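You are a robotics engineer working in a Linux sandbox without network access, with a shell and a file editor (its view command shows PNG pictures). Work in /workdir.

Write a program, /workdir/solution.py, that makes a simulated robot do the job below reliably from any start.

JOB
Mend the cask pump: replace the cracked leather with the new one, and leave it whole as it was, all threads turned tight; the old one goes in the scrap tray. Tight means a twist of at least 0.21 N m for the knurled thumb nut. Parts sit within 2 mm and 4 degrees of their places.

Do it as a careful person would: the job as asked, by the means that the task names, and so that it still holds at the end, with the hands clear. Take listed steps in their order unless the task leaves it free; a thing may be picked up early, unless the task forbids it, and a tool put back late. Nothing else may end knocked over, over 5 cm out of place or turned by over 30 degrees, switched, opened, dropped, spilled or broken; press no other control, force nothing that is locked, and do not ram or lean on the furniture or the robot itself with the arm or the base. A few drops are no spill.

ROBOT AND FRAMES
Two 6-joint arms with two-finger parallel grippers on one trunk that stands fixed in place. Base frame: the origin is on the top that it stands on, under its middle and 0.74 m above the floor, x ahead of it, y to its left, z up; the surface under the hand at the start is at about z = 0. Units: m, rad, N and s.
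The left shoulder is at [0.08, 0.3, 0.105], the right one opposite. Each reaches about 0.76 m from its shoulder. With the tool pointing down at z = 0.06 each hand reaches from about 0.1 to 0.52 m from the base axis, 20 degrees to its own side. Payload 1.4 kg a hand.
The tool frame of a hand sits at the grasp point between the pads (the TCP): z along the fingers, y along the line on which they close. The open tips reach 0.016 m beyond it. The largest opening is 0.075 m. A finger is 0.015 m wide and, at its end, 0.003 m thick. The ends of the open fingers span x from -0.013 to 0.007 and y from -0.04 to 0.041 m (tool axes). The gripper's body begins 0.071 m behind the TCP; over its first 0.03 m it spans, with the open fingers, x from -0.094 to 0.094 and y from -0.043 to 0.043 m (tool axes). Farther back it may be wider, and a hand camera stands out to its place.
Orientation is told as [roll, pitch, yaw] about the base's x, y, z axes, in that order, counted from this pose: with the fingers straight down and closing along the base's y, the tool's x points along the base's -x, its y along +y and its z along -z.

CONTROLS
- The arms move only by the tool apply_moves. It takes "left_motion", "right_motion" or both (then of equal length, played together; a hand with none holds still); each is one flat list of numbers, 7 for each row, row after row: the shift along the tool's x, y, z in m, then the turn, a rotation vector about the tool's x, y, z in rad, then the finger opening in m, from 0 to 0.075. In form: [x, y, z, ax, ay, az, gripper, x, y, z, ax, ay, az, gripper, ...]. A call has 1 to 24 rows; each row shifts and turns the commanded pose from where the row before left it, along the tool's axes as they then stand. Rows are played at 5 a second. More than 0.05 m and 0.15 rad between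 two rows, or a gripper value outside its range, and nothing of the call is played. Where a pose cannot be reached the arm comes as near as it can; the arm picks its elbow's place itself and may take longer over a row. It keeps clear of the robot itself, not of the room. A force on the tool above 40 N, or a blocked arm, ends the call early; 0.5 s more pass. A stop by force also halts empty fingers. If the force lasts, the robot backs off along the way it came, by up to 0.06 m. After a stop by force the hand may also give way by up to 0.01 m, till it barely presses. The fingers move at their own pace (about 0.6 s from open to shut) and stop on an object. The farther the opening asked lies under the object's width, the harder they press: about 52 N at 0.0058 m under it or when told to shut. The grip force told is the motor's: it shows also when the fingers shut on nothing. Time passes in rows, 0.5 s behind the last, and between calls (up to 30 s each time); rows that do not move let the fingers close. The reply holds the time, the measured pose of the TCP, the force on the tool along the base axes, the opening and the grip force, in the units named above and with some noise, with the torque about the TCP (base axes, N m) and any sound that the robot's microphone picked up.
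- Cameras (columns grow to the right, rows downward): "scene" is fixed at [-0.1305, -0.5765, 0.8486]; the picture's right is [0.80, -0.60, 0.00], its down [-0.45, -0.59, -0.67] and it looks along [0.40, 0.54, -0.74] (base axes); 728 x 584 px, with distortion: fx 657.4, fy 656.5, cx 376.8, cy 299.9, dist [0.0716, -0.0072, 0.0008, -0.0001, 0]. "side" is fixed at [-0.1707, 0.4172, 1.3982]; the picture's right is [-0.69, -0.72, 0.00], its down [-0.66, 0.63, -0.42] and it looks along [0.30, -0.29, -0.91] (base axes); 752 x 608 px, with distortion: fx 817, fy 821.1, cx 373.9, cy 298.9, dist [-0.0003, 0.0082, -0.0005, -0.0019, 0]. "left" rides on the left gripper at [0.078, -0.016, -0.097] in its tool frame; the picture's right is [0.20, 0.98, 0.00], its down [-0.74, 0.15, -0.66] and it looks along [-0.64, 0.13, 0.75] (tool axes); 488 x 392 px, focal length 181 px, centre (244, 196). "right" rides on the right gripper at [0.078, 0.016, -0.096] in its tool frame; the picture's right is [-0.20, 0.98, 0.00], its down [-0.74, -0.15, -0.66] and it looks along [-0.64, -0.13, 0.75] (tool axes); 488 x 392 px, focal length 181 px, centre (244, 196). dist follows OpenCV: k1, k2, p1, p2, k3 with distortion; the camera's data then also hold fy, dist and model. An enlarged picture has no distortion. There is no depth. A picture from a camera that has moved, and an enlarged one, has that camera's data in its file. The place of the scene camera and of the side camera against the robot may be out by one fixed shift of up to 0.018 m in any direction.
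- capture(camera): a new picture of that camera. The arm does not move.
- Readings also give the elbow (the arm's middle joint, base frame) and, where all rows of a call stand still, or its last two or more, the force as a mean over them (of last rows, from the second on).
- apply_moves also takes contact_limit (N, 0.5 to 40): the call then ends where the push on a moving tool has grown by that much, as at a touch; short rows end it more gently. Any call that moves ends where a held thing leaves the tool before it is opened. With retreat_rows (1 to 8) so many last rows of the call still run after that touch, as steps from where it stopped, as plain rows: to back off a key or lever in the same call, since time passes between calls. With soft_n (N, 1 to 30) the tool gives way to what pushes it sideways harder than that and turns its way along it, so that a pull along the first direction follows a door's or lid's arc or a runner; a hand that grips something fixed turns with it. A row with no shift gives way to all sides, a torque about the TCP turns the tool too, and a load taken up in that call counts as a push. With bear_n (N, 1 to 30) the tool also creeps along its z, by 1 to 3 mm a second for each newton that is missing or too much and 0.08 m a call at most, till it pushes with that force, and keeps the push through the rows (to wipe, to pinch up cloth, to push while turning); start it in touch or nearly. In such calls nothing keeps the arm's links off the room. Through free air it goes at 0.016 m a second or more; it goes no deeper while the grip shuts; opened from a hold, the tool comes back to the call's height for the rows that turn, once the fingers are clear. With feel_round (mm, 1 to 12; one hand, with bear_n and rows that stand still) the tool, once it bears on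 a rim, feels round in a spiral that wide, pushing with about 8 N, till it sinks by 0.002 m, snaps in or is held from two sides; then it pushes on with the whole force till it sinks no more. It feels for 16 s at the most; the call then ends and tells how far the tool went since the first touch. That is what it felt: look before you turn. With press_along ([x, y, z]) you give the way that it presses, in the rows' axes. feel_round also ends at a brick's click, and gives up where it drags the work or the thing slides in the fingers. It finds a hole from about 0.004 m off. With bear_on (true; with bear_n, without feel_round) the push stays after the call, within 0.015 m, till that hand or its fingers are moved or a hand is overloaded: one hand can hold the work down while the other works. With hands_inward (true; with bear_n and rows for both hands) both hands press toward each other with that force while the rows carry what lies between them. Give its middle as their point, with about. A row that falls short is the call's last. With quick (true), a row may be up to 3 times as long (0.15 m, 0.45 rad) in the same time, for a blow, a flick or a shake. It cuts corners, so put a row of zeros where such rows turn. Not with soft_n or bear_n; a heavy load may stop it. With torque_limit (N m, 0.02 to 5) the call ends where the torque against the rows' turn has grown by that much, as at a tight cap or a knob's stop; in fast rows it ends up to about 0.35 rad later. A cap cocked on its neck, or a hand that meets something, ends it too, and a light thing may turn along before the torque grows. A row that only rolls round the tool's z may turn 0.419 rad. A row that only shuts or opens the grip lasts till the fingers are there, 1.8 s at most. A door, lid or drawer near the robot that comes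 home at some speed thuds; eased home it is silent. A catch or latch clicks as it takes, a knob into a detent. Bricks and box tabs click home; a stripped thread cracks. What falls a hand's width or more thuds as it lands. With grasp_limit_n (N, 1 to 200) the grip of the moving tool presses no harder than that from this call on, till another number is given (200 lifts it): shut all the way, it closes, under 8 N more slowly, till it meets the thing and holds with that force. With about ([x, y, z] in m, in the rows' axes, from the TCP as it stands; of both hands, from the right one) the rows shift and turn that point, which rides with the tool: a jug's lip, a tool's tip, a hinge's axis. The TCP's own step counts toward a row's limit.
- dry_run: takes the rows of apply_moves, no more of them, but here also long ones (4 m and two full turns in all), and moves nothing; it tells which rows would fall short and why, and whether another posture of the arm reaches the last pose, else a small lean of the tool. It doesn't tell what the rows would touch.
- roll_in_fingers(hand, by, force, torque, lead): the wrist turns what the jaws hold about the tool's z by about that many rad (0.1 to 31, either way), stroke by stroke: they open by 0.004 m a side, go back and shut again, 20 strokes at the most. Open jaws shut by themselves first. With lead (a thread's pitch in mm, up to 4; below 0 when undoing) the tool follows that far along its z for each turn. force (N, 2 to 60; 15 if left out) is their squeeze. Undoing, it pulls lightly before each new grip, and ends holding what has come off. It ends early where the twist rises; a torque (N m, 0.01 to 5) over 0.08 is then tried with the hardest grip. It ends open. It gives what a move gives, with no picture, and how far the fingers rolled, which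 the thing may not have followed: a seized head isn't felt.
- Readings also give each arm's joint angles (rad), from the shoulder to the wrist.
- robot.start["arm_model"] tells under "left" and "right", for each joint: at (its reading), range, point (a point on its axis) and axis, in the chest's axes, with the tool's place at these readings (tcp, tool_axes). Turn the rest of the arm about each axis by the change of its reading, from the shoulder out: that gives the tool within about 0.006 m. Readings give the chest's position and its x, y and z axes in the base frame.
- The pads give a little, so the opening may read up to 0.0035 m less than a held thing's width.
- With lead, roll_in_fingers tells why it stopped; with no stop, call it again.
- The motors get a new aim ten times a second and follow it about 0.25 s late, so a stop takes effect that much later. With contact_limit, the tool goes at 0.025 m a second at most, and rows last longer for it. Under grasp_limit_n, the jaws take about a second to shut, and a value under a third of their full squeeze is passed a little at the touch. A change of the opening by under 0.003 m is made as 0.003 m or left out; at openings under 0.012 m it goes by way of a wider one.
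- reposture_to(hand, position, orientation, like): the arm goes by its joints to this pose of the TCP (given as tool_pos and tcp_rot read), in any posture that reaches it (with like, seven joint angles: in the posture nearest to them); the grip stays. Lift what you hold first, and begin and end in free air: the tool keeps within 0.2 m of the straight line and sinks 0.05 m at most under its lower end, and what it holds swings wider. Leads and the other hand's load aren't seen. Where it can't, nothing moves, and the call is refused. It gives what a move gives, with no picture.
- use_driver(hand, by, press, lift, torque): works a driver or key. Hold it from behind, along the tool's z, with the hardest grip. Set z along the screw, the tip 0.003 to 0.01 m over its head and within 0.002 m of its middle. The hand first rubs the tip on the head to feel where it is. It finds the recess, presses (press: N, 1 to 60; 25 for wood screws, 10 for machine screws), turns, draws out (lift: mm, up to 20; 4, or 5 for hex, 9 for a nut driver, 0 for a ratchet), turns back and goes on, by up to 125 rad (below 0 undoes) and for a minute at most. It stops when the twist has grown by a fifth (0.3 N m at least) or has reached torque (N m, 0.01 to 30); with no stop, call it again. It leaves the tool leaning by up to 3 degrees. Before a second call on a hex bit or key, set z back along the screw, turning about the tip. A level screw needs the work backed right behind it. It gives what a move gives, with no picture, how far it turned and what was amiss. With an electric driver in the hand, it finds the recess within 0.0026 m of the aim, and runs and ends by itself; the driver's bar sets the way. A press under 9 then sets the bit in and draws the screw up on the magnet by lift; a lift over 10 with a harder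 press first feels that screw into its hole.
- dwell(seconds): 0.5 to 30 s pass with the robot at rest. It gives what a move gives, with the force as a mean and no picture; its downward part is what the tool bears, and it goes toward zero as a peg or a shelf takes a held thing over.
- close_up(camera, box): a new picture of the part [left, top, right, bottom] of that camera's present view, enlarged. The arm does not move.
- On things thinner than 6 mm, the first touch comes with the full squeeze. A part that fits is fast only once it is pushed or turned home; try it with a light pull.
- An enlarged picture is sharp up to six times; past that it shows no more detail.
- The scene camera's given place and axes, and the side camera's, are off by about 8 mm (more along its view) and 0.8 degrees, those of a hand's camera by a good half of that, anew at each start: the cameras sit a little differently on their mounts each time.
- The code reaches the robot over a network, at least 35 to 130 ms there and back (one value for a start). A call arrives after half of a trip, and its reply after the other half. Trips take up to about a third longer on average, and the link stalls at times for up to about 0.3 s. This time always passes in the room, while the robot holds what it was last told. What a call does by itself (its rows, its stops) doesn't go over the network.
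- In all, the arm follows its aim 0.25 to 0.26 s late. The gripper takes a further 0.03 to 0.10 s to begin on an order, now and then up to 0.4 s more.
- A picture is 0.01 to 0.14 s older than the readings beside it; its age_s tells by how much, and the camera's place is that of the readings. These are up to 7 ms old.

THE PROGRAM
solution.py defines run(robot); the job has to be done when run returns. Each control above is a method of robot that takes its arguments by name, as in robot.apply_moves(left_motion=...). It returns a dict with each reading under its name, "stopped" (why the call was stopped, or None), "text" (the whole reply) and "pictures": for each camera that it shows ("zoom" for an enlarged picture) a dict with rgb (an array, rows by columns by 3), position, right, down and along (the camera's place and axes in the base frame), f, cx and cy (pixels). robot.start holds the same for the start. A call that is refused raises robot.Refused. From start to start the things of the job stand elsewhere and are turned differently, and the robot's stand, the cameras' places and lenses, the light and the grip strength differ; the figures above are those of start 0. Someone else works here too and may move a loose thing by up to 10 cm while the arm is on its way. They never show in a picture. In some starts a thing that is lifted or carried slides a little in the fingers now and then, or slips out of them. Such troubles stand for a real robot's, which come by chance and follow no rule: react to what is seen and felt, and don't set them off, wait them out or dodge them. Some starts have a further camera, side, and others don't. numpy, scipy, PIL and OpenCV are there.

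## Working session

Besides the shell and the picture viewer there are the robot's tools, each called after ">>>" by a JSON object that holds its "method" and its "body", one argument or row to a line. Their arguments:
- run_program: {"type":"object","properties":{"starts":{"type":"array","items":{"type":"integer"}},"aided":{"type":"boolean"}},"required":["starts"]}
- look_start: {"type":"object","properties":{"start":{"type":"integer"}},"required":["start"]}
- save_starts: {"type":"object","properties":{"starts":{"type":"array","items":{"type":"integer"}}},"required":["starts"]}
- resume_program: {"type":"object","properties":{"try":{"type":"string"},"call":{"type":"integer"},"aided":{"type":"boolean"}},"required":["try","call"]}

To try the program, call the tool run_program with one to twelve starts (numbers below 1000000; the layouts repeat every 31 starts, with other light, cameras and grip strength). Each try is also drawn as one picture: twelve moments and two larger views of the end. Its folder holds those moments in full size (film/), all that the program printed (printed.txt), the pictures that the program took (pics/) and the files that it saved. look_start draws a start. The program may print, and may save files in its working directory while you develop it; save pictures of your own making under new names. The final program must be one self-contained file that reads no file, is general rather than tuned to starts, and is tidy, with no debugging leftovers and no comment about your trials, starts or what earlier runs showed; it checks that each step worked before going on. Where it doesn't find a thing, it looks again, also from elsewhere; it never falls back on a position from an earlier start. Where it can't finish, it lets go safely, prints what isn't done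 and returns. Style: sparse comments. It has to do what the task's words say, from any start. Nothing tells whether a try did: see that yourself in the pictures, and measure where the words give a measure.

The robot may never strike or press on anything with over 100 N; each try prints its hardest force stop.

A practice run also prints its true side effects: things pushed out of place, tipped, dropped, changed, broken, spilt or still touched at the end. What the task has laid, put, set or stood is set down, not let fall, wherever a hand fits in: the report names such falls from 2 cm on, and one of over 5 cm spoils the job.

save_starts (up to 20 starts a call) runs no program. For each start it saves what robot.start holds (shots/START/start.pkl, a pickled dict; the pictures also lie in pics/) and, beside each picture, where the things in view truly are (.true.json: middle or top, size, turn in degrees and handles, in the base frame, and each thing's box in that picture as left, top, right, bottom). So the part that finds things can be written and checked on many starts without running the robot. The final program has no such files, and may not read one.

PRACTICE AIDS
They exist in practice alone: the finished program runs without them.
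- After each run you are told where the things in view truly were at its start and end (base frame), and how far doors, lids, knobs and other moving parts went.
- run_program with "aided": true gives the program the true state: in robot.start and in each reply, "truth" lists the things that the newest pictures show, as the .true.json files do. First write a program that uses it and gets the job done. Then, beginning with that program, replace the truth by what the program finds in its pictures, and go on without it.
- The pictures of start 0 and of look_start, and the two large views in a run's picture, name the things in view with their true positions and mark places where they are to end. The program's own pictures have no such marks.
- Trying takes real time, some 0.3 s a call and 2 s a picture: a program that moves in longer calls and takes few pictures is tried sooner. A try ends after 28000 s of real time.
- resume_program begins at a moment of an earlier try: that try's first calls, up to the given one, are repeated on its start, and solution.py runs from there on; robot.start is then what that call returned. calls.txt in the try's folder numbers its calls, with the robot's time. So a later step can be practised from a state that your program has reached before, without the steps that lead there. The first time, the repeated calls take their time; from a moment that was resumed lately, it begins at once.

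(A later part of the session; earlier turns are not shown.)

```bash
cd /workdir && cat src/f_world.py src/g_find.py
```

```text
# ---------------------------------------------------------------- the things and the room between them

AROUND = np.arange(-180, 180, 15) * DEG
STUDS = [shift(0, s * STUD_Y, NUT_Z) for s in SIGNS]
REST = np.array([-0.1, -0.7, 1.8, 1.2, np.pi / 2, 0])


class Thing:
    """`T` is its pose in the pump's frame or, while `hand` holds it, in that tool's.

    marks: colour, height on its axis and radius of the patches by which it is spotted
    rests: its lean, and the side that is down, in each way that it can lie (degrees)
    holds: width, height on its axis and depth of the grip when it stands, and when it has fallen
    homes: its places on the pump
    errand: the places where it has to go, and the arms and tilts that may bring it there
    proof: the share of its outline that a search has to find
    """
    marks, rests, holds, homes = [], [(0, 0)], [], []
    weight, squeeze, yaws, proof, approach = 0.0, 200, 12, 0.66, shift(z=-0.035)

    def __init__(self, name, solids, **traits):
        self.name, self.solids, self.T, self.hand, self.width = name, solids, None, None, 0.0
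        self.missing, self.errand = False, None
        self.points = np.vstack([solid.points[::3] for solid in solids])
        self.size = np.ptp(self.points, axis=0).max()
        vars(self).update(traits)

    def pose(self):
        return self.T if self.hand is None else self.hand.tool() @ self.T

    def shape(self):
        return self.solids

    def upright(self):
        return lean(self.pose()) < 25 * DEG

    def over_pump(self):
        return self.pose()[2, 3] > SEAT_Z - 0.01

    def sits(self, place, within=0.0018):
        return self.hand is None and norm(gap(place, self.T)[:3]) < within and lean(self.T) < 20 * within

    def opening(self):
        return min(self.width + 0.014, OPEN)

    def grasp(self, azimuth, tilt, T=np.eye(4)):
        """The tool's pose in the thing's frame, for the thing at T; None where the jaws wouldn't close across its axis."""
        self.width, height, depth = self.holds[lean(T) > 25 * DEG]
        tool = aimed(apply(T, UP * height) - UP * depth, azimuth, tilt)
        across, axis = tool[:3, 1], T[:3, 2]
        if abs(across @ axis) > 0.2:
            return None
        tool = moved(tool, np.r_[0, 0, 0, np.cross(axis, across) * (across @ axis)])
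        return inv(T) @ tool @ shift(-0.0057 * np.clip(tilt / (38 * DEG), -1, 1), 0, -0.0125)

    @staticmethod
    def doubt(frame, *sigmas):
        J = np.array([gap(np.eye(4), frame @ nudge(x) @ inv(frame)) for x in np.eye(6) * 1e-6]).T / 1e-6
        return J @ spread(*sigmas) @ J.T

    def play(self, sigma):
        """The doubt about a held thing: it slides along the pads, and swings and rolls between them."""
        return self.doubt(inv(self.T) @ shift(0.003, 0, 0.009), sigma, 0.0005, sigma,
                          0.006 + 4 * sigma, 40 * sigma, 0.006 + 4 * sigma) + spread([0] * 5, 15 * sigma)

    def resting(self, sigma, turn=0.02, loose=0.0002, T=None):
        """The doubt about a thing on a level top; `loose` is that about its height and the height of its edges."""
        frame = pose((self.pose() if T is None else T)[:3, :3].T, UP * self.marks[0][1] * MM)
        return self.doubt(frame, sigma, sigma, loose, [2 * loose / self.size] * 2, turn)

    def surround(self, margin):
        points = apply(self.pose(), self.points)
        return box((points.min(0) + points.max(0)) / 2, *np.ptp(points, axis=0) / 2 + margin)

    def give(self, hand):
        self.T = self.pose() if hand is None else inv(hand.tool()) @ self.pose()
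        if self.hand:
            self.hand.held = None
        if hand:
            hand.held = self
        self.hand = hand


class Nut(Thing):
    marks, rests = [("steel", 12, 13)], [(0, 0), (180, 0), (90, 0), (48, 0)]
    holds = [(0.027, 0.011, 0.003)] * 2
    homes = [raised(stud, z * MM) for stud in STUDS for z in (2, 7)]
    tilts, clearance = np.array([42, 30, 18]) * DEG, 0.014


class Leather(Thing):
    rests, holds = [(0, 0), (180, 0)], [(0.021, 0.0135, 0.0025), (0.058, 0.0025, 0.006)]
    homes, squeeze = [shift(z=SEAT_Z)], 20
    tilts, clearance = np.array([30, 20, 40]) * DEG, 0.032

    def shape(self):
        """It is narrower between the jaws."""
        if self.hand is None:
            return self.solids
        across = self.T[1, :3]
        squash = np.eye(3) - np.outer(across, across) * np.clip(0.73 * (1 - (self.hand.width + MM) / self.width), 0, 0.12)
        return [Solid(solid.points @ squash / MM, LOOKS[solid.look]) for solid in self.solids]


class Barrel(Thing):
    marks = [("brass", 60, 30)]
    rests = [(0, 0), (91, 0), *((a, s * b) for a, b in ((63, 161), (106, 128), (115, 90)) for s in SIGNS)]
    holds = [(0.054, 0.105, 0.01), (0.048, 0.055, 0.014)]
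    homes, weight = [shift(z=FLANGE_Z), shift(z=STUD_TOP - 0.004)], 5.8
    tilts, clearance, approach = np.array([55, 45, 65]) * DEG, 0.035, shift(z=-0.052)


def distance(balls, solids, T, enough):
    P = apply(inv(T), balls[:, :3])
    for solid in solids:
        near = np.linalg.norm(P - solid.middle, axis=1) - balls[:, 3] < solid.radius + enough
        if near.any():
            enough = min(enough, ((P[near] @ solid.planes[:, :3].T + solid.planes[:, 3]).max(1) - balls[near, 3]).min())
    return enough


def between(A, B):
    return (cdist(A[:, :3], B[:, :3]) - A[:, 3:] - B[:, 3]).min()


class World:
    def __init__(self, robot):
        self.arms = left, right = [Arm(robot, name) for name in ("left", "right")]
        left.partner, right.partner = right, left
        self.cameras = [Camera(robot, name) for name in ("side", "scene") if name in robot.start["pictures"]]
        self.base, self.mast = Thing("pump's foot", BASE), Thing("mast", MAST, T=np.eye(4))
        self.barrel, self.nuts = Barrel("barrel", BARREL), [Nut("nut", NUT) for _ in STUDS]
        self.old = Leather("cracked leather", LEATHERS["cracked"], marks=[("cracked", 5, 27)])
        self.new = Leather("new leather", LEATHERS["leather"], marks=[("leather", 5, 27)])
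        self.tray = Thing("tray", TRAY, marks=[("tray", 12, 55)])
        self.leaflet = Thing("leaflet", LEAFLET)
        self.things = [self.base, self.barrel, *self.nuts, self.old, self.new, self.tray, self.leaflet, self.mast]

    def known(self, *but):
        return [thing for thing in self.things if thing.T is not None and not thing.missing and thing not in but]

    def room(self, arm, joints, width=None, ignore=None, enough=0.04, partner=None):
        """The least distance from an arm, and from what it holds, to everything else."""
        hand, links = arm.balls(joints, width)
        if arm.held and arm.held is not ignore:
            points = apply(arm.tool(joints=joints) @ arm.held.T, arm.held.points)
            hand = np.vstack([hand, np.c_[points, np.zeros(len(points))]])
        balls = np.vstack([hand, links[3:]])
        own = between(hand, np.vstack([links[:3], links[0] - [0, 0, 0.06, 0]])) - 0.004
        other = between(balls, np.vstack(arm.partner.balls(partner))) - 0.02
        least = min(enough, (hand[:, 2] - hand[:, 3]).min(), 4 * own, other)
        for thing in self.known(ignore, arm.held):
            extra = 0.02 if thing in (self.leaflet, self.mast) else 0.0
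            least = distance(balls, thing.solids, thing.pose(), least + extra) - extra
        return least

    def ease(self, arm, poses, width=None, ignore=None, enough=0.005, partner=REST):
        """From 0 to 1, how freely an arm takes all these poses with the other at rest; below 0 it can't."""
        joints = [arm.solve(T) for T in poses]
        reach = min((joint_room(q - arm.error[6:12]) - 0.06) / 0.4 for q in joints)
        if reach <= 0:
            return -1.0
        room = min(self.room(arm, q, width, ignore, enough, partner) for q in joints) / enough
        return min(reach, 1.0) * room if room > 0 else -1.0

    def route(self, arm, goal):
        start = arm.joints()
        ends = [(q, self.room(arm, q) - 0.003) for q in (start, goal)]
        rng = np.random.default_rng(0)

        def leg(a, b):
            path = np.linspace(a, b, int(norm((b - a) * LEVERS) / 0.012) + 2)[1:]
            for q in path[rng.permutation(len(path))]:
                need = min(wish, *(room + wish * 6 * norm((q - end) * LEVERS) for end, room in ends))
                if self.room(arm, q) < need:
                    return None
            return list(path)

        for wish in (0.025, 0.012, 0.004):
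            path = leg(start, goal)
            if path:
                return path
            reached = ([(start, [])], [(goal, [])])
            for k in range(240):
                wide = 0.1 + k / 300
                via = start + (goal - start) * rng.uniform() + wide * (rng.normal(size=6) * 0.6 + [0, -0.7, 0, 0, 0, 0])
                if joint_room(via) < 0.1:
                    continue
                for side in (0, 1):
                    path = leg(reached[side][0][0], via)
                    if path:
                        reached[side].append((via, path))
                        far, rest = min(reached[1 - side], key=lambda r: norm((r[0] - via) * LEVERS))
                        link = leg(via, far)
                        if link:
                            whole = [reached[side][0][0], *path, *link, *rest[::-1], reached[1 - side][0][0]]
                            return whole[::-1] if side else whole
        raise Trouble(f"there is no free way for the {arm.name} arm")

    def travel(self, arm, T):
        path = self.route(arm, arm.solve(T))
        if not arm.follow(path[:2] + path[2:-2:2] + path[-2:]):
            raise Trouble(f"the {arm.name} arm was stopped on its way")

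    def rest(self, arm):
        if norm(arm.joints() - REST) > 0.15:
            self.travel(arm, arm.tool(joints=REST))

    def sights(self, arm, point, reach, room, tilts=(40, 25, 55, 10)):
        """Poses from which the hand's camera looks past the fingers at a point, the best first."""
        options = []
        for (right, down), scale in product(((0, -0.4), (0, -0.7), (0.5, -0.5), (-0.5, -0.5)), (1, 0.82)):
            sight = shift(*-apply(arm.mount, np.array([right, down, 1]) * reach * scale / norm([right, down, 1])))
            for T in (aimed(point, azimuth, tilt * DEG) @ sight for tilt in tilts for azimuth in AROUND):
                ease = self.ease(arm, [T], enough=room, partner=None if arm.partner.held else REST)
                if ease > 0.3:
                    options.append((ease * scale / norm([right, down, 1]), T))
            if len(options) > 8:
                break
        return [T for _, T in sorted(options, key=SCORE, reverse=True)]

    def look(self, arm, doubts=None, focus=None):
        """Corrects the arm's error and the poses of the doubted things by a picture; tells whether they were seen."""
        doubts = doubts or {}
        picture = arm.picture(focus)
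        kept = 0.9 * np.exp(-norm((arm.q - arm.seen_at) * LEVERS) / 0.03)
        fade = np.r_[np.ones(12), [kept] * 6]
        arm.error, arm.doubt, arm.seen_at = arm.error * fade, arm.doubt * np.outer(fade, fade), arm.q
        arm.doubt[12:, 12:] += LOCAL_DOUBT * (1 - kept ** 2)
        things = [self.base, *doubts, *self.known(self.base, *doubts)]
        parts = [(thing.shape(), thing.T if thing is arm.held else thing.pose()) for thing in things]
        hand, partner = arm.hand(inv(arm.mount)), arm.partner.parts()

        def build(x):
            view = inv(arm.tool(arm.error + x[:18]) @ arm.mount)
            return [(solids, (inv(arm.mount) if thing is arm.held else view) @ (T @ nudge(x[12 + 6 * k:]) if thing in doubts else T))
                    for k, (thing, (solids, T)) in enumerate(zip(things, parts))] + [(s, view @ T) for s, T in partner] + hand

        prior = block_diag(arm.doubt, *doubts.values())
        fit = Fit(picture, build, prior, 1 + len(doubts))
        if fit.worst() < 0.7:
            prior += 10 * block_diag(np.zeros((12, 12)), 2 * LOCAL_DOUBT, *doubts.values())
            wider = Fit(picture, build, prior, 1 + len(doubts))
            fit = wider if wider.worst() > fit.worst() + 0.1 else fit
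        seen = all(fit.quality(k + 1) > 0.55 for k in range(len(doubts))) if doubts else fit.quality() > 0.5
        log_look(arm, fit, doubts, seen)
        if seen:
            arm.error, arm.doubt = arm.error + fit.x[:18], fit.cov[:18, :18]
            for k, thing in enumerate(doubts):
                thing.T = thing.T @ nudge(fit.x[18 + 6 * k:])
        return seen


# ---------------------------------------------------------------- finding things

GRID = 0.004
WORKPLACE = np.array([0.35, 0.0, 0.0])


def spots(picture, camera, thing, middle, reach, before=None):
    """Points near `middle` where the picture has patches like the thing's, the likeliest first.
    With an earlier picture, only patches count that have changed since."""
    steps = np.arange(-reach, reach, GRID)
    grid = np.stack(np.meshgrid(middle[0] + steps, middle[1] + steps, 0.0), -1)[:, :, 0]

    def from_above(picture, height):
        uv = picture.project(apply(inv(camera), grid + UP * height * MM))
        tints, shown = sample(picture.tints, np.clip(uv, -9, 9999)), picture.shows(uv)
        light = np.median(tints[shown], axis=0) - TINTS[0] if shown.any() else 0
        return tints - light, shown

    score = 0
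    for look, height, radius in thing.marks:
        tints, shown = from_above(picture, height)
        own, table = (np.exp(-np.square(tints - TINTS[k]).sum(-1) / 0.06) for k in (LOOKS.index(look), 0))
        patch = shown * np.maximum(own - table, 0) / (own + table + 0.05)
        if before:
            patch *= np.clip(np.linalg.norm(tints - from_above(before, height)[0], axis=-1) / 0.08 - 0.5, 0, 1)
        score += sum(s * cv2.GaussianBlur(patch, (0, 0), k * radius * MM / GRID) for s, k in ((1, 0.55), (-1, 1.3)))
    peaks = (score == maximum_filter(score, 7)) & (score > 0.03)
    return (grid[peaks] + UP * thing.marks[0][1] * MM)[np.argsort(-score[peaks])]


def match_leaflet(picture, camera, scene):
    """How well the leaflet's figures show at its likeliest pose in the base frame, and that pose."""
    pairs = []
    for corners in FIGURES:
        for a, b in zip(np.array(corners), np.roll(corners, -1, 0)):
            out = 1.2 * (b - a)[::-1] * [1, -1] / norm(b - a)
            pairs += [(p + out, p - out) for p in np.linspace(a, b, int(norm(b - a) / 2) + 2)[1:-1]]
    column, row = np.round(pairs).astype(int).T[..., None]
    coarse = np.stack(np.meshgrid(*(np.arange(2, size, 4) for size in picture.size)), -1)
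    clear = np.isinf(cast(scene, picture.rays(coarse.reshape(-1, 2)))[0]).reshape(coarse.shape[:2])
    blue = np.log(cv2.GaussianBlur(picture.smooth[..., 2], (0, 0), 1.2) + 14)
    blue[cv2.resize(np.uint8(clear), blue.shape[::-1]) == 0] = np.nan
    y, up = np.meshgrid(np.linspace(1, -1, 201), np.linspace(1, 0, 31))
    strip, slide, best = np.stack([-0.098 + 0.149 * up, y, 0.257 * up], -1), np.arange(159), (0.0, None)
    for yaw, x in product(np.arange(-42, 43, 6) * DEG, np.arange(0.1, 0.9, 0.01)):
        uv = picture.project(apply(inv(camera) @ spin(yaw) @ shift(x), strip))
        outer, inner = np.where(picture.shows(uv), sample(blue, np.clip(uv, -9, 9999)), np.nan)[row, column + slide]
        votes = np.clip((outer - inner) / 0.25, -1, 1)
        score = np.nansum(votes, 0) / np.sqrt(len(votes) * (np.isfinite(votes).sum(0) + 1))
        best = max(best, (score.max(), spin(yaw) @ shift(x, 0.79 - 0.01 * score.argmax())), key=SCORE)
    return best


class Finder(World):
    def scene(self, camera, but):
        parts = [(thing.shape(), thing.pose()) for thing in self.known(but)] + self.arms[0].parts() + self.arms[1].parts()
        return [(solids, inv(camera) @ T) for solids, T in parts]

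    def floor(self, point, but):
        below = [(thing.solids, shift(-point[0], -point[1], -0.1) @ thing.T)
                 for thing in self.known(but) if thing in (self.base, self.tray)]
        return max(0.1 - cast(below, -UP[None])[0][0], 0.0)

    def guesses(self, thing, eye, spot):
        """The ways in which a thing may lie so that it is seen from `eye` at a spot."""
        for (angle, side), level in product(thing.rests, (0, BOARD_TOP, SEAT_Z)):
            lying = pose(rot([0, angle * DEG, 0])) @ spin(-side * DEG) @ shift(z=-thing.marks[0][1] * MM)
            height = -apply(lying, thing.points)[:, 2].min()
            point = eye + (spot - eye) * (eye[2] - level - height) / (eye[2] - spot[2])
            floor = self.floor(point, thing)
            if abs(floor - level) < 0.012:
                yaws = 1 if angle % 180 == 0 and isinstance(thing, (Nut, Leather)) else thing.yaws
                yield [shift(*point[:2], floor + height) @ spin(2 * np.pi * k / yaws) @ lying for k in range(yaws)]

    def match(self, picture, camera, thing, groups, sigma, loose):
        """How well the best of these guesses fits, and its pose."""
        others, best = self.scene(camera, thing), (0.0, None)

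        def fitted(T, sigma, turn):
            fit = Fit(picture, lambda x: [(thing.solids, inv(camera) @ T @ nudge(x)), *others], thing.resting(sigma, turn, loose, T))
            framed = picture.shows(picture.project(apply(fit.scene[0][1], thing.points))).mean()
            whole = len(Outline(picture, fit.scene[:1], 1).uv) / max(framed, 0.1)
            return fit.quality(least=max(0.5 * whole, 20)), T @ nudge(fit.x)

        for group in groups:
            if best[0] < 0.93:
                rough = sorted((fitted(T, sigma, 2.5 / thing.yaws) for T in group), key=SCORE, reverse=True)
                best = max(best, rough[0], *(fitted(T, sigma / 2, 0.08) for _, T in rough[:2]), key=SCORE)
        log_match(picture, camera, thing, best)
        return best

    def spot(self, eye, thing, middle, reach):
        """Searches one camera's view for a thing; gives how well it fits, and its pose or None."""
        picture = eye.picture(box(middle * [1, 1, 0] + UP * thing.size / 3, reach, reach, thing.size / 3))
        camera = eye.camera()
        points = spots(picture, camera, thing, middle, reach, thing in self.nuts and eye.before)[:40]
        best = (thing.proof, None)
        if not len(points):
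            return best
        rays = apply(inv(camera), points)
        far = np.linalg.norm(rays, axis=1)
        met, look = cast(self.scene(camera, thing), rays / far[:, None])
        free = (met > far - 0.12) & ~np.isin(look, [LOOKS.index(name) for name in ("steel", "hand", "brass")])
        for point in points[free][:5]:
            picture = eye.picture(box(point, 0.6 * thing.size + 0.04))
            groups = self.guesses(thing, eye.camera()[:3, 3], point)
            found = self.match(picture, eye.camera(), thing, groups, 0.003 + thing.size / 9, 0.001 + thing.size / 100)
            best = max(best, found, key=SCORE)
            if best[0] > thing.proof + 0.14:
                break
        return best

    def eyes(self, point):
        """The cameras, one after another, each ready to look at a point."""
        yield from self.cameras
        for arm in self.arms:
            poses = sorted(self.sights(arm, point * [1, 1, 0], 0.4, 0.04, (5, 20, 35)), key=lambda T: T[0, 3])
            for T in poses[:1] + poses[1:][-1:]:
                self.travel(arm, T)
                yield arm
            yield self.cameras[-1]
            self.rest(arm)

    def search(self, thing, middle, reaches):
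        thing.missing = True
        for eye in self.eyes(middle):
            for reach in reaches:
                T = self.spot(eye, thing, middle, reach)[1]
                if T is not None:
                    thing.T, thing.missing = T, False
                    return
        raise Lost(thing, "can't be found")

    def face(self, point, reach, arms=None):
        """Brings a hand's camera close to a point; gives that arm."""
        for arm in arms or sorted(self.arms, key=lambda arm: norm(apply(arm.origin, arm.chain.foot) - point)):
            poses = [] if arm.held else self.sights(arm, point, reach, 0.035)
            if poses:
                if not arms:
                    self.rest(arm.partner)
                arm.grip = OPEN
                self.travel(arm, poses[0])
                return arm
        return None

    def find(self, thing):
        """Finds a thing anew, beginning where it was last."""
        last = np.zeros(3) if thing.T is None else thing.T[:3, 3]
        homes = [T for T in thing.homes if norm(T[:2, 3] - last[:2]) < 0.04 and last[2] > SEAT_Z - 0.01]
        if homes:
            thing.T = homes[-1]
            arm = self.face(thing.T[:3, 3], 0.14 + thing.size)
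            if arm:
                quality, T = self.match(arm.picture(thing.surround(0.03)), arm.camera(), thing, [homes], 0.002, 0.002)
                if quality > thing.proof:
                    thing.T, thing.missing = T, False
                    return
        for arm in self.arms:
            self.rest(arm)
        self.search(thing, last, (0.17, 0.45))
        point = apply(thing.T, UP * thing.marks[0][1] * MM)
        arm = self.face(point, 0.17 + thing.size)
        if arm:
            picture, camera = arm.picture(thing.surround(0.04)), arm.camera()
            quality, T = self.match(picture, camera, thing, [[thing.T], *self.guesses(thing, point + UP, point)], 0.008, 0.002)
            if quality > thing.proof:
                thing.T = T

    def find_pump(self):
        """Looks before and after drawing the arms back, and makes the pump's frame the common one."""
        parts = [(self.base, np.eye(4)), (self.barrel, self.barrel.homes[0]), *zip(self.nuts, STUDS)]
        whole = [Solid(apply(T, solid.points) / MM, LOOKS[solid.look], solid.traced) for thing, T in parts for solid in thing.solids]
        pump = Thing("pump", whole, marks=[("green", 45, 35), ("board", 24, 70), ("brass", 130, 28)], proof=0.48)
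        seen = {eye: self.spot(eye, pump, WORKPLACE, 0.4) for eye in self.cameras}
        for arm in self.arms:
            arm.follow(np.linspace(arm.joints(), np.r_[arm.q[0], REST[1:]], 14))
        seen = {eye: max(seen[eye], self.spot(eye, pump, WORKPLACE, 0.4), key=SCORE) for eye in self.cameras}
        pump.T = max(seen.values(), key=SCORE)[1]
        if pump.T is None:
            self.search(pump, WORKPLACE, (0.4,))
        for eye in self.cameras + self.arms:
            T = seen.get(eye, (0, None))[1]
            T = pump.T if T is None or norm(gap(T, pump.T)) > 0.15 else T
            eye.origin = inv(shift(*T[:2 if eye in self.arms else 3, 3]) @ spin(heading(T[:3, 0])))
        for thing in self.known():
            thing.T = self.arms[0].origin @ thing.T
        for thing, T in parts:
            thing.T = T

    def find_leaflet(self):
        """The drawn-back hands are above its top, so they may swing round to look for it."""
        def match(eye):
            found = match_leaflet(eye.picture(), inv(self.mast.T) @ eye.camera(), self.scene(eye.camera(), self.leaflet))
            log("leaflet", eye.name, round(found[0], 2), found[1] is not None and (found[1][:2, 3] * 1000, round(heading(found[1][:3, 0]) / DEG)), [(t["centre"], t["yaw"] + 90) for t in SPY.start.get("truth", []) if t["name"] == "leaflet"])
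            return found

        best = max(map(match, self.cameras + self.arms), key=SCORE)
        for arm, turn in product(self.arms, (-0.4, -0.8, REST[0])):
            if best[0] < 0.7:
                arm.follow(np.linspace(arm.joints(), np.r_[turn, REST[1:3], 1.45, REST[4:]], 6), rest=2)
                best = max(best, match(arm), key=SCORE)
        if best[0] > 0.4:
            self.leaflet.T = self.mast.T @ best[1]

    def calibrate(self, arm):
        """Learns an arm's error from pictures of the pump, the first of them from afar."""
        for reach, room in ((0.36, 0.07), (0.24, 0.035)):
            for T in self.sights(arm, UP * SEAT_Z, reach, room)[:8:2]:
                self.travel(arm, T)
                if self.look(arm, {self.barrel: self.barrel.resting(0.0005, 0.005)}):
                    break
            else:
                raise Trouble(f"the {arm.name} hand's camera doesn't find the pump")
        self.rest(arm)

    def survey(self):
        for arm in self.arms:
            arm.take_command()
            arm.find_mount()
        self.find_pump()
        self.find_leaflet()
        for arm in self.arms:
            arm.find_mount()
            self.rest(arm)
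        for arm in self.arms:
            self.calibrate(arm)
        for eye in self.cameras:
            eye.before = eye.picture(box(np.zeros(3), 0.35, 0.45, 0))
        for thing in (self.tray, self.new):
            self.search(thing, np.zeros(3), (0.4,))
```

```bash
cd /workdir && cat src/b_vision.py src/c_shapes.py
```

```text
# ---------------------------------------------------------------- fitting shapes to pictures

COLOURS = {
    "table": (185, 158, 120), "board": (160, 103, 52), "green": (45, 56, 42), "brass": (170, 116, 28),
    "steel": (145, 130, 115), "leather": (200, 122, 58), "cracked": (62, 44, 40), "hand": (58, 52, 48),
    "handle": (105, 62, 35), "tray": (160, 50, 35), "hole": (70, 60, 50), "paper": (215, 198, 175),
}
LOOKS = list(COLOURS)


def tint(rgb):
    """Brightness and two hues, as logarithms, so that differences don't depend on the light."""
    r, g, b = np.moveaxis(np.log(np.asarray(rgb, np.float32) + 14), -1, 0)
    return np.stack([0.12 * r + 0.2 * g + 0.03 * b, 1.6 * (r - g), g - b], -1)


TINTS = tint(list(COLOURS.values()))
ANY_BORDER = 0.22


class Solid:
    """A convex piece of one colour; `traced` tells whether its outline is exact enough to fit."""

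    def __init__(self, points, look, traced=True):
        self.points = np.asarray(points, float) * MM
        self.look, self.traced = LOOKS.index(look), traced
        hull = ConvexHull(self.points)
        _, first, face = np.unique(np.round(hull.equations, 5) + 0.0, axis=0,
                                   return_index=True, return_inverse=True)
        self.planes, face = hull.equations[first], face.ravel()
        edges = np.vstack([np.c_[np.delete(hull.simplices, k, 1), face, face[hull.neighbors[:, k]]]
                           for k in range(3)])
        self.edges = edges[edges[:, 2] < edges[:, 3]]
        self.middle = (self.points.min(0) + self.points.max(0)) / 2
        self.radius = np.linalg.norm(self.points - self.middle, axis=1).max()

    def hit(self, eye, rays):
        far = np.full(len(rays), np.inf)
        to = self.middle - eye
        near = np.flatnonzero(to @ to - (rays @ to) ** 2 < self.radius ** 2)
        if len(near):
            slope = rays[near] @ self.planes[:, :3].T + 1e-12
            t = -(self.planes[:, :3] @ eye + self.planes[:, 3]) / slope
            enter, leave = np.where(slope < 0, t, -1).max(1), np.where(slope > 0, t, 99).min(1)
            far[near] = np.where((enter < leave) & (enter > 0), enter, np.inf)
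        return far

    def rim(self, eye):
        facing = self.planes[:, :3] @ eye + self.planes[:, 3] > 0
        return self.edges[facing[self.edges[:, 2]] != facing[self.edges[:, 3]], :2]


class Picture:
    def __init__(self, data):
        self.rgb, self.f = np.asarray(data["rgb"]), float(data["f"])
        self.centre = np.array([data["cx"], data["cy"]], float) - 0.5
        if data.get("dist") is not None:
            lens = np.array([[self.f, 0, self.centre[0]], [0, data["fy"], self.centre[1]], [0, 0, 1]])
            plain = lens.copy()
            plain[1, 1] = self.f
            self.rgb = cv2.undistort(self.rgb, lens, np.array(data["dist"], float), None, plain)
        axes = Rotation.from_matrix(np.c_[data["right"], data["down"], data["along"]]).as_matrix()
        self.told = pose(axes, data["position"])
        self.size = np.array(self.rgb.shape[1::-1])
        self.smooth = cv2.GaussianBlur(self.rgb.astype(np.float32), (0, 0), 0.7)
        self.tints = tint(self.smooth)

    def project(self, X):
        return X[..., :2] / np.maximum(X[..., 2:], 0.005) * self.f + self.centre

    def rays(self, uv):
        d = np.c_[(uv - self.centre) / self.f, np.ones(len(uv))]
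        return d / np.linalg.norm(d, axis=1, keepdims=True)

    def shows(self, uv, margin=3):
        return ((uv > margin) & (uv < self.size - 1 - margin)).all(-1)


def sample(image, uv):
    return cv2.remap(image, uv.astype(np.float32), None, cv2.INTER_LINEAR, borderMode=cv2.BORDER_REPLICATE)


def cast(scene, rays):
    """Distance and colour of what each ray meets first. A scene lists (solids, pose in the camera)."""
    far, look = np.full(len(rays), np.inf), np.zeros(len(rays), int)
    for solids, T in scene:
        eye, local = inv(T)[:3, 3], rays @ T[:3, :3]
        for solid in solids:
            t = solid.hit(eye, local)
            look[t < far] = solid.look
            far = np.minimum(far, t)
    return far, look


class Outline:
    """Points on the visible borders between colours of a scene's first `count` things."""

    def __init__(self, picture, scene, count, spacing=4.0):
        parts = [np.zeros((0, 12))]
        for k, (solids, T) in enumerate(scene[:count]):
            eye = inv(T)[:3, 3]
            for j, solid in enumerate(solids):
                if solid.traced:
                    points = self.trace(picture, solid, T, eye, spacing)
                    parts.append(np.c_[points, np.tile([k, j, solid.look], (len(points), 1)), np.zeros(len(points))])
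        rows = np.vstack(parts)
        X, normal = rows[:, :3], rows[:, 3:5]
        uv, own = picture.project(X), rows[:, 10].astype(int)
        probes = np.vstack([uv + d * normal for d in (-2, -0.3, 0.3, 2)])
        far, look = (a.reshape(4, -1) for a in cast(scene, picture.rays(probes)))
        distance = np.linalg.norm(X, axis=1)
        slack = distance / picture.f * 1.5
        keep = (look[0] == own) & (look[1] == own) & (look[2] != own) & (look[3] == look[2])
        keep &= (far[2] > distance - slack) & (far[1] > distance - 0.01)
        self.rows = rows[keep]
        self.picture, self.X, self.uv, self.normal = picture, X[keep], uv[keep], normal[keep]
        self.thing, self.solid = rows[keep, 8].astype(int), rows[keep, 9].astype(int)
        self.inner, self.outer = own[keep], look[2][keep]
        step = TINTS[self.outer] - TINTS[self.inner]
        self.step = step / np.square(step).sum(1, keepdims=True)
        self.pale = np.isin([self.inner, self.outer], [LOOKS.index("steel"), LOOKS.index("paper")]).any(0)
        self.pale &= self.inner != LOOKS.index("hole")

    @staticmethod
    def trace(picture, solid, T, eye, spacing):
        V = apply(T, solid.points)
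        ends = solid.rim(eye)
        ends = ends[(V[ends, 2] > 0.01).all(1)]
        uv = picture.project(V)
        along = uv[ends[:, 1]] - uv[ends[:, 0]]
        length = np.linalg.norm(along, axis=1) + 1e-9
        total = np.cumsum(length)
        if not len(total):
            return np.zeros((0, 8))
        at = np.arange(spacing / 2, min(total[-1], 20000), min(spacing, max(total[-1] / 16, 1)))
        e = np.searchsorted(total, at)
        t = 1 - (total[e] - at) / length[e]
        A, B = V[ends[e, 0]], V[ends[e, 1]]
        t = t * A[:, 2] / (t * A[:, 2] + (1 - t) * B[:, 2])
        X = A + t[:, None] * (B - A)
        plane = np.cross(A, B)
        normal = -plane[:, :2] * np.sign(plane @ V.mean(0))[:, None]
        normal /= np.linalg.norm(normal, axis=1, keepdims=True) + 1e-15
        return np.c_[X, normal, ends[e], t][picture.shows(picture.project(X))]

    def flow(self, twists):
        """How the points move in the picture with each unknown; twists: thing x unknown x 6."""
        w = twists[self.thing]
        dX = w[..., :3] + np.cross(w[..., 3:], self.X[:, None])
        X = self.X[:, None]
        return self.picture.f * (dX[..., :2] - X[..., :2] / X[..., 2:] * dX[..., 2:]) / X[..., 2:]

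    def measure(self, reach):
        """Offset along each normal to the best matching border, and how well it matches."""
        if not len(self.uv):
            return np.zeros(0), np.zeros(0)
        k = np.arange(-reach - 3, reach + 3.1, 0.5)
        line = self.uv[:, None] + k[:, None] * self.normal[:, None]
        side = self.normal[:, None, ::-1] * [1, -1]
        rgb = sum(sample(self.picture.smooth, line + s * side) for s in (-1.2, 0, 1.2)) / 3
        tints = tint(rgb)
        change = tints[:, 8:] - tints[:, :-8]
        match = np.where(self.pale[:, None], np.linalg.norm(change, axis=2) / ANY_BORDER - 0.1,
                         np.einsum("nkc,nc->nk", change, self.step))
        sharp = np.linalg.norm(rgb[:, 2:] - rgb[:, :-2], axis=2)
        before, here, after, k = sharp[:, 2:-4], sharp[:, 3:-3], sharp[:, 4:-2], k[4:-4]
        score = np.clip(match, 0, 0.8) + 0.1 * np.clip(match, 0, 2)
        score *= (here >= before) & (here >= after)
        best = (score * np.exp(-0.5 * (k / (reach + 1)) ** 2)).argmax(1)
        at = np.arange(len(best)), best
        fine = 0.25 * (after - before)[at] / np.maximum((2 * here - before - after)[at], 1e-6)
        return k[best] + np.clip(fine, -0.5, 0.5), np.clip((score[at] - 0.1) / 0.4, 0, 1)


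def twists_of(build, x, count):
    here = [T for _, T in build(x)[:count]]
    out = np.zeros((count, len(x), 6))
    for i, dx in enumerate(np.eye(len(x)) * 1e-5):
        for k, (_, T) in enumerate(build(x + dx)[:count]):
            out[k, i] = gap(np.eye(4), T @ inv(here[k])) / 1e-5
    return out


def search(picture, build, prior, count):
    """Rough fit: draws guesses from the prior and narrows in on those whose outline lies on borders."""
    rng = np.random.default_rng(0)
    x = np.zeros(len(prior))
    line = Outline(picture, build(x), count)
    if len(line.uv) < 12:
        return x
    some = rng.permutation(len(line.uv))[:200]
    flow = line.flow(twists_of(build, x, count))[some]
    normal, step = line.normal[some].astype(np.float32), line.step[some].astype(np.float32)
    root = np.linalg.cholesky(prior)
    flow = np.einsum("nic,ij->njc", flow, root)
    gram = np.einsum("nic,njc->ij", flow, flow) / len(some)
    flow = flow.transpose(1, 0, 2).reshape(len(x), -1)
    guesses = rng.normal(size=(2000, len(x))) * 1.2
    blur = np.clip(np.sqrt(np.trace(gram)) / 6, 1.2, 6)
    for _ in range(5):
        soft = cv2.GaussianBlur(picture.tints, (0, 0), blur)
        uv = line.uv[some] + (guesses @ flow).reshape(len(guesses), -1, 2)
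        change = sum(sample(cv2.Sobel(soft, -1, 1 - a, a, scale=blur * 2.5 / 8), uv) * normal[:, a, None] for a in (0, 1))
        match = np.where(line.pale[some], np.sqrt(np.einsum("gnc,gnc->gn", change, change)) / ANY_BORDER,
                         np.einsum("gnc,nc->gn", change, step))
        score = np.clip(match, -0.1, 0.6).mean(1) - 0.001 * np.square(guesses).sum(1)
        best = guesses[np.argsort(-score)[:30]]
        jitter = np.linalg.cholesky(np.linalg.inv(gram / blur ** 2 + 3 * np.eye(len(x))))
        guesses = np.vstack([best, np.repeat(best, 20, 0) + rng.normal(size=(600, len(x))) @ jitter.T * 0.7])
        blur = max(blur * 0.7, 1.0)
    return root @ best[0]


class Fit:
    """Finds x so that the scene build(x) lies on the picture; x is near 0 with covariance `prior`."""

    def __init__(self, picture, build, prior, count=1, rough=True):
        x = search(picture, build, prior, count) if rough else np.zeros(len(prior))
        firm = np.linalg.inv(prior)
        for reach in (7, 4, 2.5, 2):
            self.scene = build(x)
            line = Outline(picture, self.scene, count)
            offset, good = line.measure(reach)
            J = np.einsum("nic,nc->ni", line.flow(twists_of(build, x, count)), line.normal)
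            dx = np.zeros(len(x))
            for scale in np.geomspace(reach / 2, max(reach / 6, 0.5), 6):
                weight = good / (1 + ((offset - J @ dx) / scale) ** 2) / (2.0 + scale) ** 2
                self.information = J.T @ (J * weight[:, None])
                dx = np.linalg.solve(self.information + firm, J.T @ (weight * offset) - firm @ x)
            x = x + dx
        self.x, self.line, self.miss = x, line, offset - J @ dx
        self.cov = np.linalg.inv(self.information + firm)
        self.hits = (good > 0.2) & (np.abs(self.miss) < 1.3)
        self.scene = build(x)

    def quality(self, thing=0, least=20):
        """The share of a thing's outline that was found."""
        own = self.line.thing == thing
        return self.hits[own].sum() / max(own.sum(), least)


    def worst(self):
        return min((self.quality(k) for k in np.flatnonzero(np.bincount(self.line.thing) > 20)), default=0.0)

# ---------------------------------------------------------------- shapes, in mm

def lathe(rings, x=0, y=0, n=32):
    a = np.arange(n) * 2 * np.pi / n
    return np.vstack([np.c_[x + r * np.cos(a), y + r * np.sin(a), np.full(n, z)] for r, z in rings])


def lying(rings, z):
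    return lathe(rings, n=16)[:, ::-1] + [0, 0, z]


SIGNS = (1, -1)
CORNERS = list(product(SIGNS, SIGNS))
BOARD_TOP, STUD_Y, STUD_TOP, SEAT_Z, FLANGE_Z, NUT_Z = 24 * MM, 64 * MM, 94 * MM, 70 * MM, 75 * MM, 80 * MM

BOARD_EDGE = [(0.3, 0), (1.5, 0.4), (2.6, 1.5), (3, 3), (3, 21), (2.6, 22.5), (1.5, 23.6), (0.3, 24)]
BASE = [
    Solid(np.vstack([lathe(BOARD_EDGE, 57 * i, 97 * j, 12) for i, j in CORNERS]), "board"),
    *(Solid(lathe([(4.9, 24), (3.9, 26.3)], 45 * i, 85 * j, 16), "steel") for i, j in CORNERS),
    Solid(lathe([(41.9, 24), (41.9, 29)], n=48), "green"),
    Solid(lathe([(39, 29), (22, 39)]), "green", False),
    Solid(lathe([(22, 30), (22, 61)]), "green", False),
    Solid(np.vstack([lathe([(14, 61), (14, 70)], 0, 64 * j, 16) for j in SIGNS]
                    + [list(product((-35.6, 35.6), (-7.5, 7.5), (61, 70)))]), "green"),
    Solid(lathe([(34, 70), (34, 73.5)]), "green", False),
    Solid(lying([(8, 20), (8, 60)], 45), "brass", False),
    *(Solid(lathe([(3.9, 70), (3.9, 93), (3, 94)], 0, 64 * j, 16), "steel") for j in SIGNS),
]
BARREL = [
    Solid(lathe([(34, 0), (34, 5)], n=48), "brass"),
    *(Solid(lathe([(13, 0), (13, 5)], 0, 64 * j), "brass") for j in SIGNS),
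    *(Solid([(i * x, j * y, z) for i in SIGNS for x, y in ((27.4, 15), (11.3, 56)) for z in (0, 5)], "brass")
      for j in SIGNS),
    Solid(lathe([(23.9, 5), (23.9, 100)]), "brass"),
    Solid(lathe([(27, 100), (27, 110), (12, 115)]), "brass"),
    Solid(lathe([(3.5, 115), (3.5, 140)], n=12), "steel", False),
    Solid(lying([(7.6, -30.6), (9, -10), (9, 10), (7.6, 30.6)], 143.1), "handle"),
    Solid(lying([(6.9, -20), (6.9, -46)], 84), "brass"),
    Solid(np.vstack([lying([(6.9, -46), (6, -56)], 84), lathe([(6.9, 72)], -62.5, 0, 12)]), "brass", False),
    Solid(lathe([(6.9, 62), (6.9, 72)], -62.5, 0, 16), "brass"),
]
NUT = [
    Solid(lathe([(13.9, 5), (13.9, 17)]), "steel"),
    Solid(lathe([(9.4, 0), (9.4, 5)]), "steel"),
    *(Solid(lathe([(4.2, z - 0.05), (4.2, z + 0.05)], n=16), "hole") for z in (0, 17)),
]
LEATHERS = {look: [Solid(lathe([(29, 0), (29, 5)], n=48), look),
                   Solid(lathe([(10.5, 5), (10.5, 17.8), (7.3, 18.9), (2.6, 19.5)]), "brass")]
            for look in ("leather", "cracked")}
TRAY_SKIN = np.vstack([lathe([(8, 0), (11, 3), (11.7, 22)], 43 * i, 58 * j) for i, j in CORNERS])
TRAY = [Solid(TRAY_SKIN[part], "tray") for part in (TRAY_SKIN[:, 0] > 49, TRAY_SKIN[:, 0] < -49, TRAY_SKIN[:, 1] > 64,
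                                                    TRAY_SKIN[:, 1] < -64, TRAY_SKIN[:, 2] < 4)]
TRAY_FLOOR = 4 * MM
LEAFLET = [Solid([(x, 210 * j, z) for j in SIGNS for x, z in ((-96, 0), (-94, 0), (55, 265), (57, 265))], "paper", False),
           Solid([(x, 210 * j, z) for j in SIGNS for x, z in ((-90, 0), (96, 0), (96, 2))], "paper", False),
           Solid([(x, 130 * j, z) for j in SIGNS for x, z in ((-90, 0), (96, 0), (30, 215))], "paper", False)]
# The figures printed on the leaflet, by their corners in cm from its top left.
FIGURES = [[(2, 8), (6, 4), (13, 8), (10, 12)], [(15, 14), (15, 9), (22, 6), (26, 14)], [(32, 13), (35, 6), (37, 13)],
           [(4, 25), (8, 19), (11, 26)], [(17, 24), (21, 16), (25, 26)], [(29, 18), (40, 18), (40, 25), (29, 25)]]
MAST = [Solid(lathe([(58, 0), (58, 45), (40, 90)], n=12), "hand", False),
        Solid(np.vstack([lathe([(28, 60)], n=8), lathe([(28, 700)], -260, 0, 8)]), "hand", False)]

# A finger from its tip up: z, x of its back edge, y of its inner and of its outer face.
FINGER = [(13.7, -5.5, -0.4, 2.85), (11.6, -7.4, -0.3, 3.2), (-13, -31, 1.0, 7.64), (-49.5, -61.6, 2.9, 23),
          (-62, -94, 3.6, 24)]
FINGER_FRONT = 5.7
FINGERS = {s: [Solid([(x, s * y, z) for z, back, inner, outer in FINGER[a:b]
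                      for x in (FINGER_FRONT, back) for y in (inner, outer)], "hand", a < 3)
               for a, b in ((0, 3), (2, 4), (3, 5))] for s in SIGNS}
PALM = [Solid(list(product((-94, 6), (-44, 44), (-58, -90))), "hand", False),
        Solid(lathe([(30, -90), (30, -190)], -44, 0, 12), "hand", False)]
LINK = [Solid(lathe([(40, -30), (48, 290)], n=8), "hand", False)]


def beads(*points, step=7):
    """Balls (x, y, z, radius) in m along a line through points given in mm."""
    return np.vstack([np.linspace(a, b, int(norm(np.subtract(a, b)[:3]) / step) + 2)
                      for a, b in zip(points, points[1:])]) * MM


FINGER_BALLS = np.vstack([beads(*[(x if x else back + 1, (inner, outer)[k], z - 1, 2 + (13.7 - z) / 25)
                                  for z, back, inner, outer in FINGER])
                          for x in (FINGER_FRONT - 1, None) for k in (0, 1)])
PALM_BALLS = np.vstack([beads(*[(x, y, -78, 16) for x, y in ((-8, 32), (-82, 32), (-82, -32), (-8, -32), (-8, 32))], step=12),
                        beads((-44, 0, -105, 38), (-44, 0, -180, 38), (-105, 0, -166, 42), step=25)])
```

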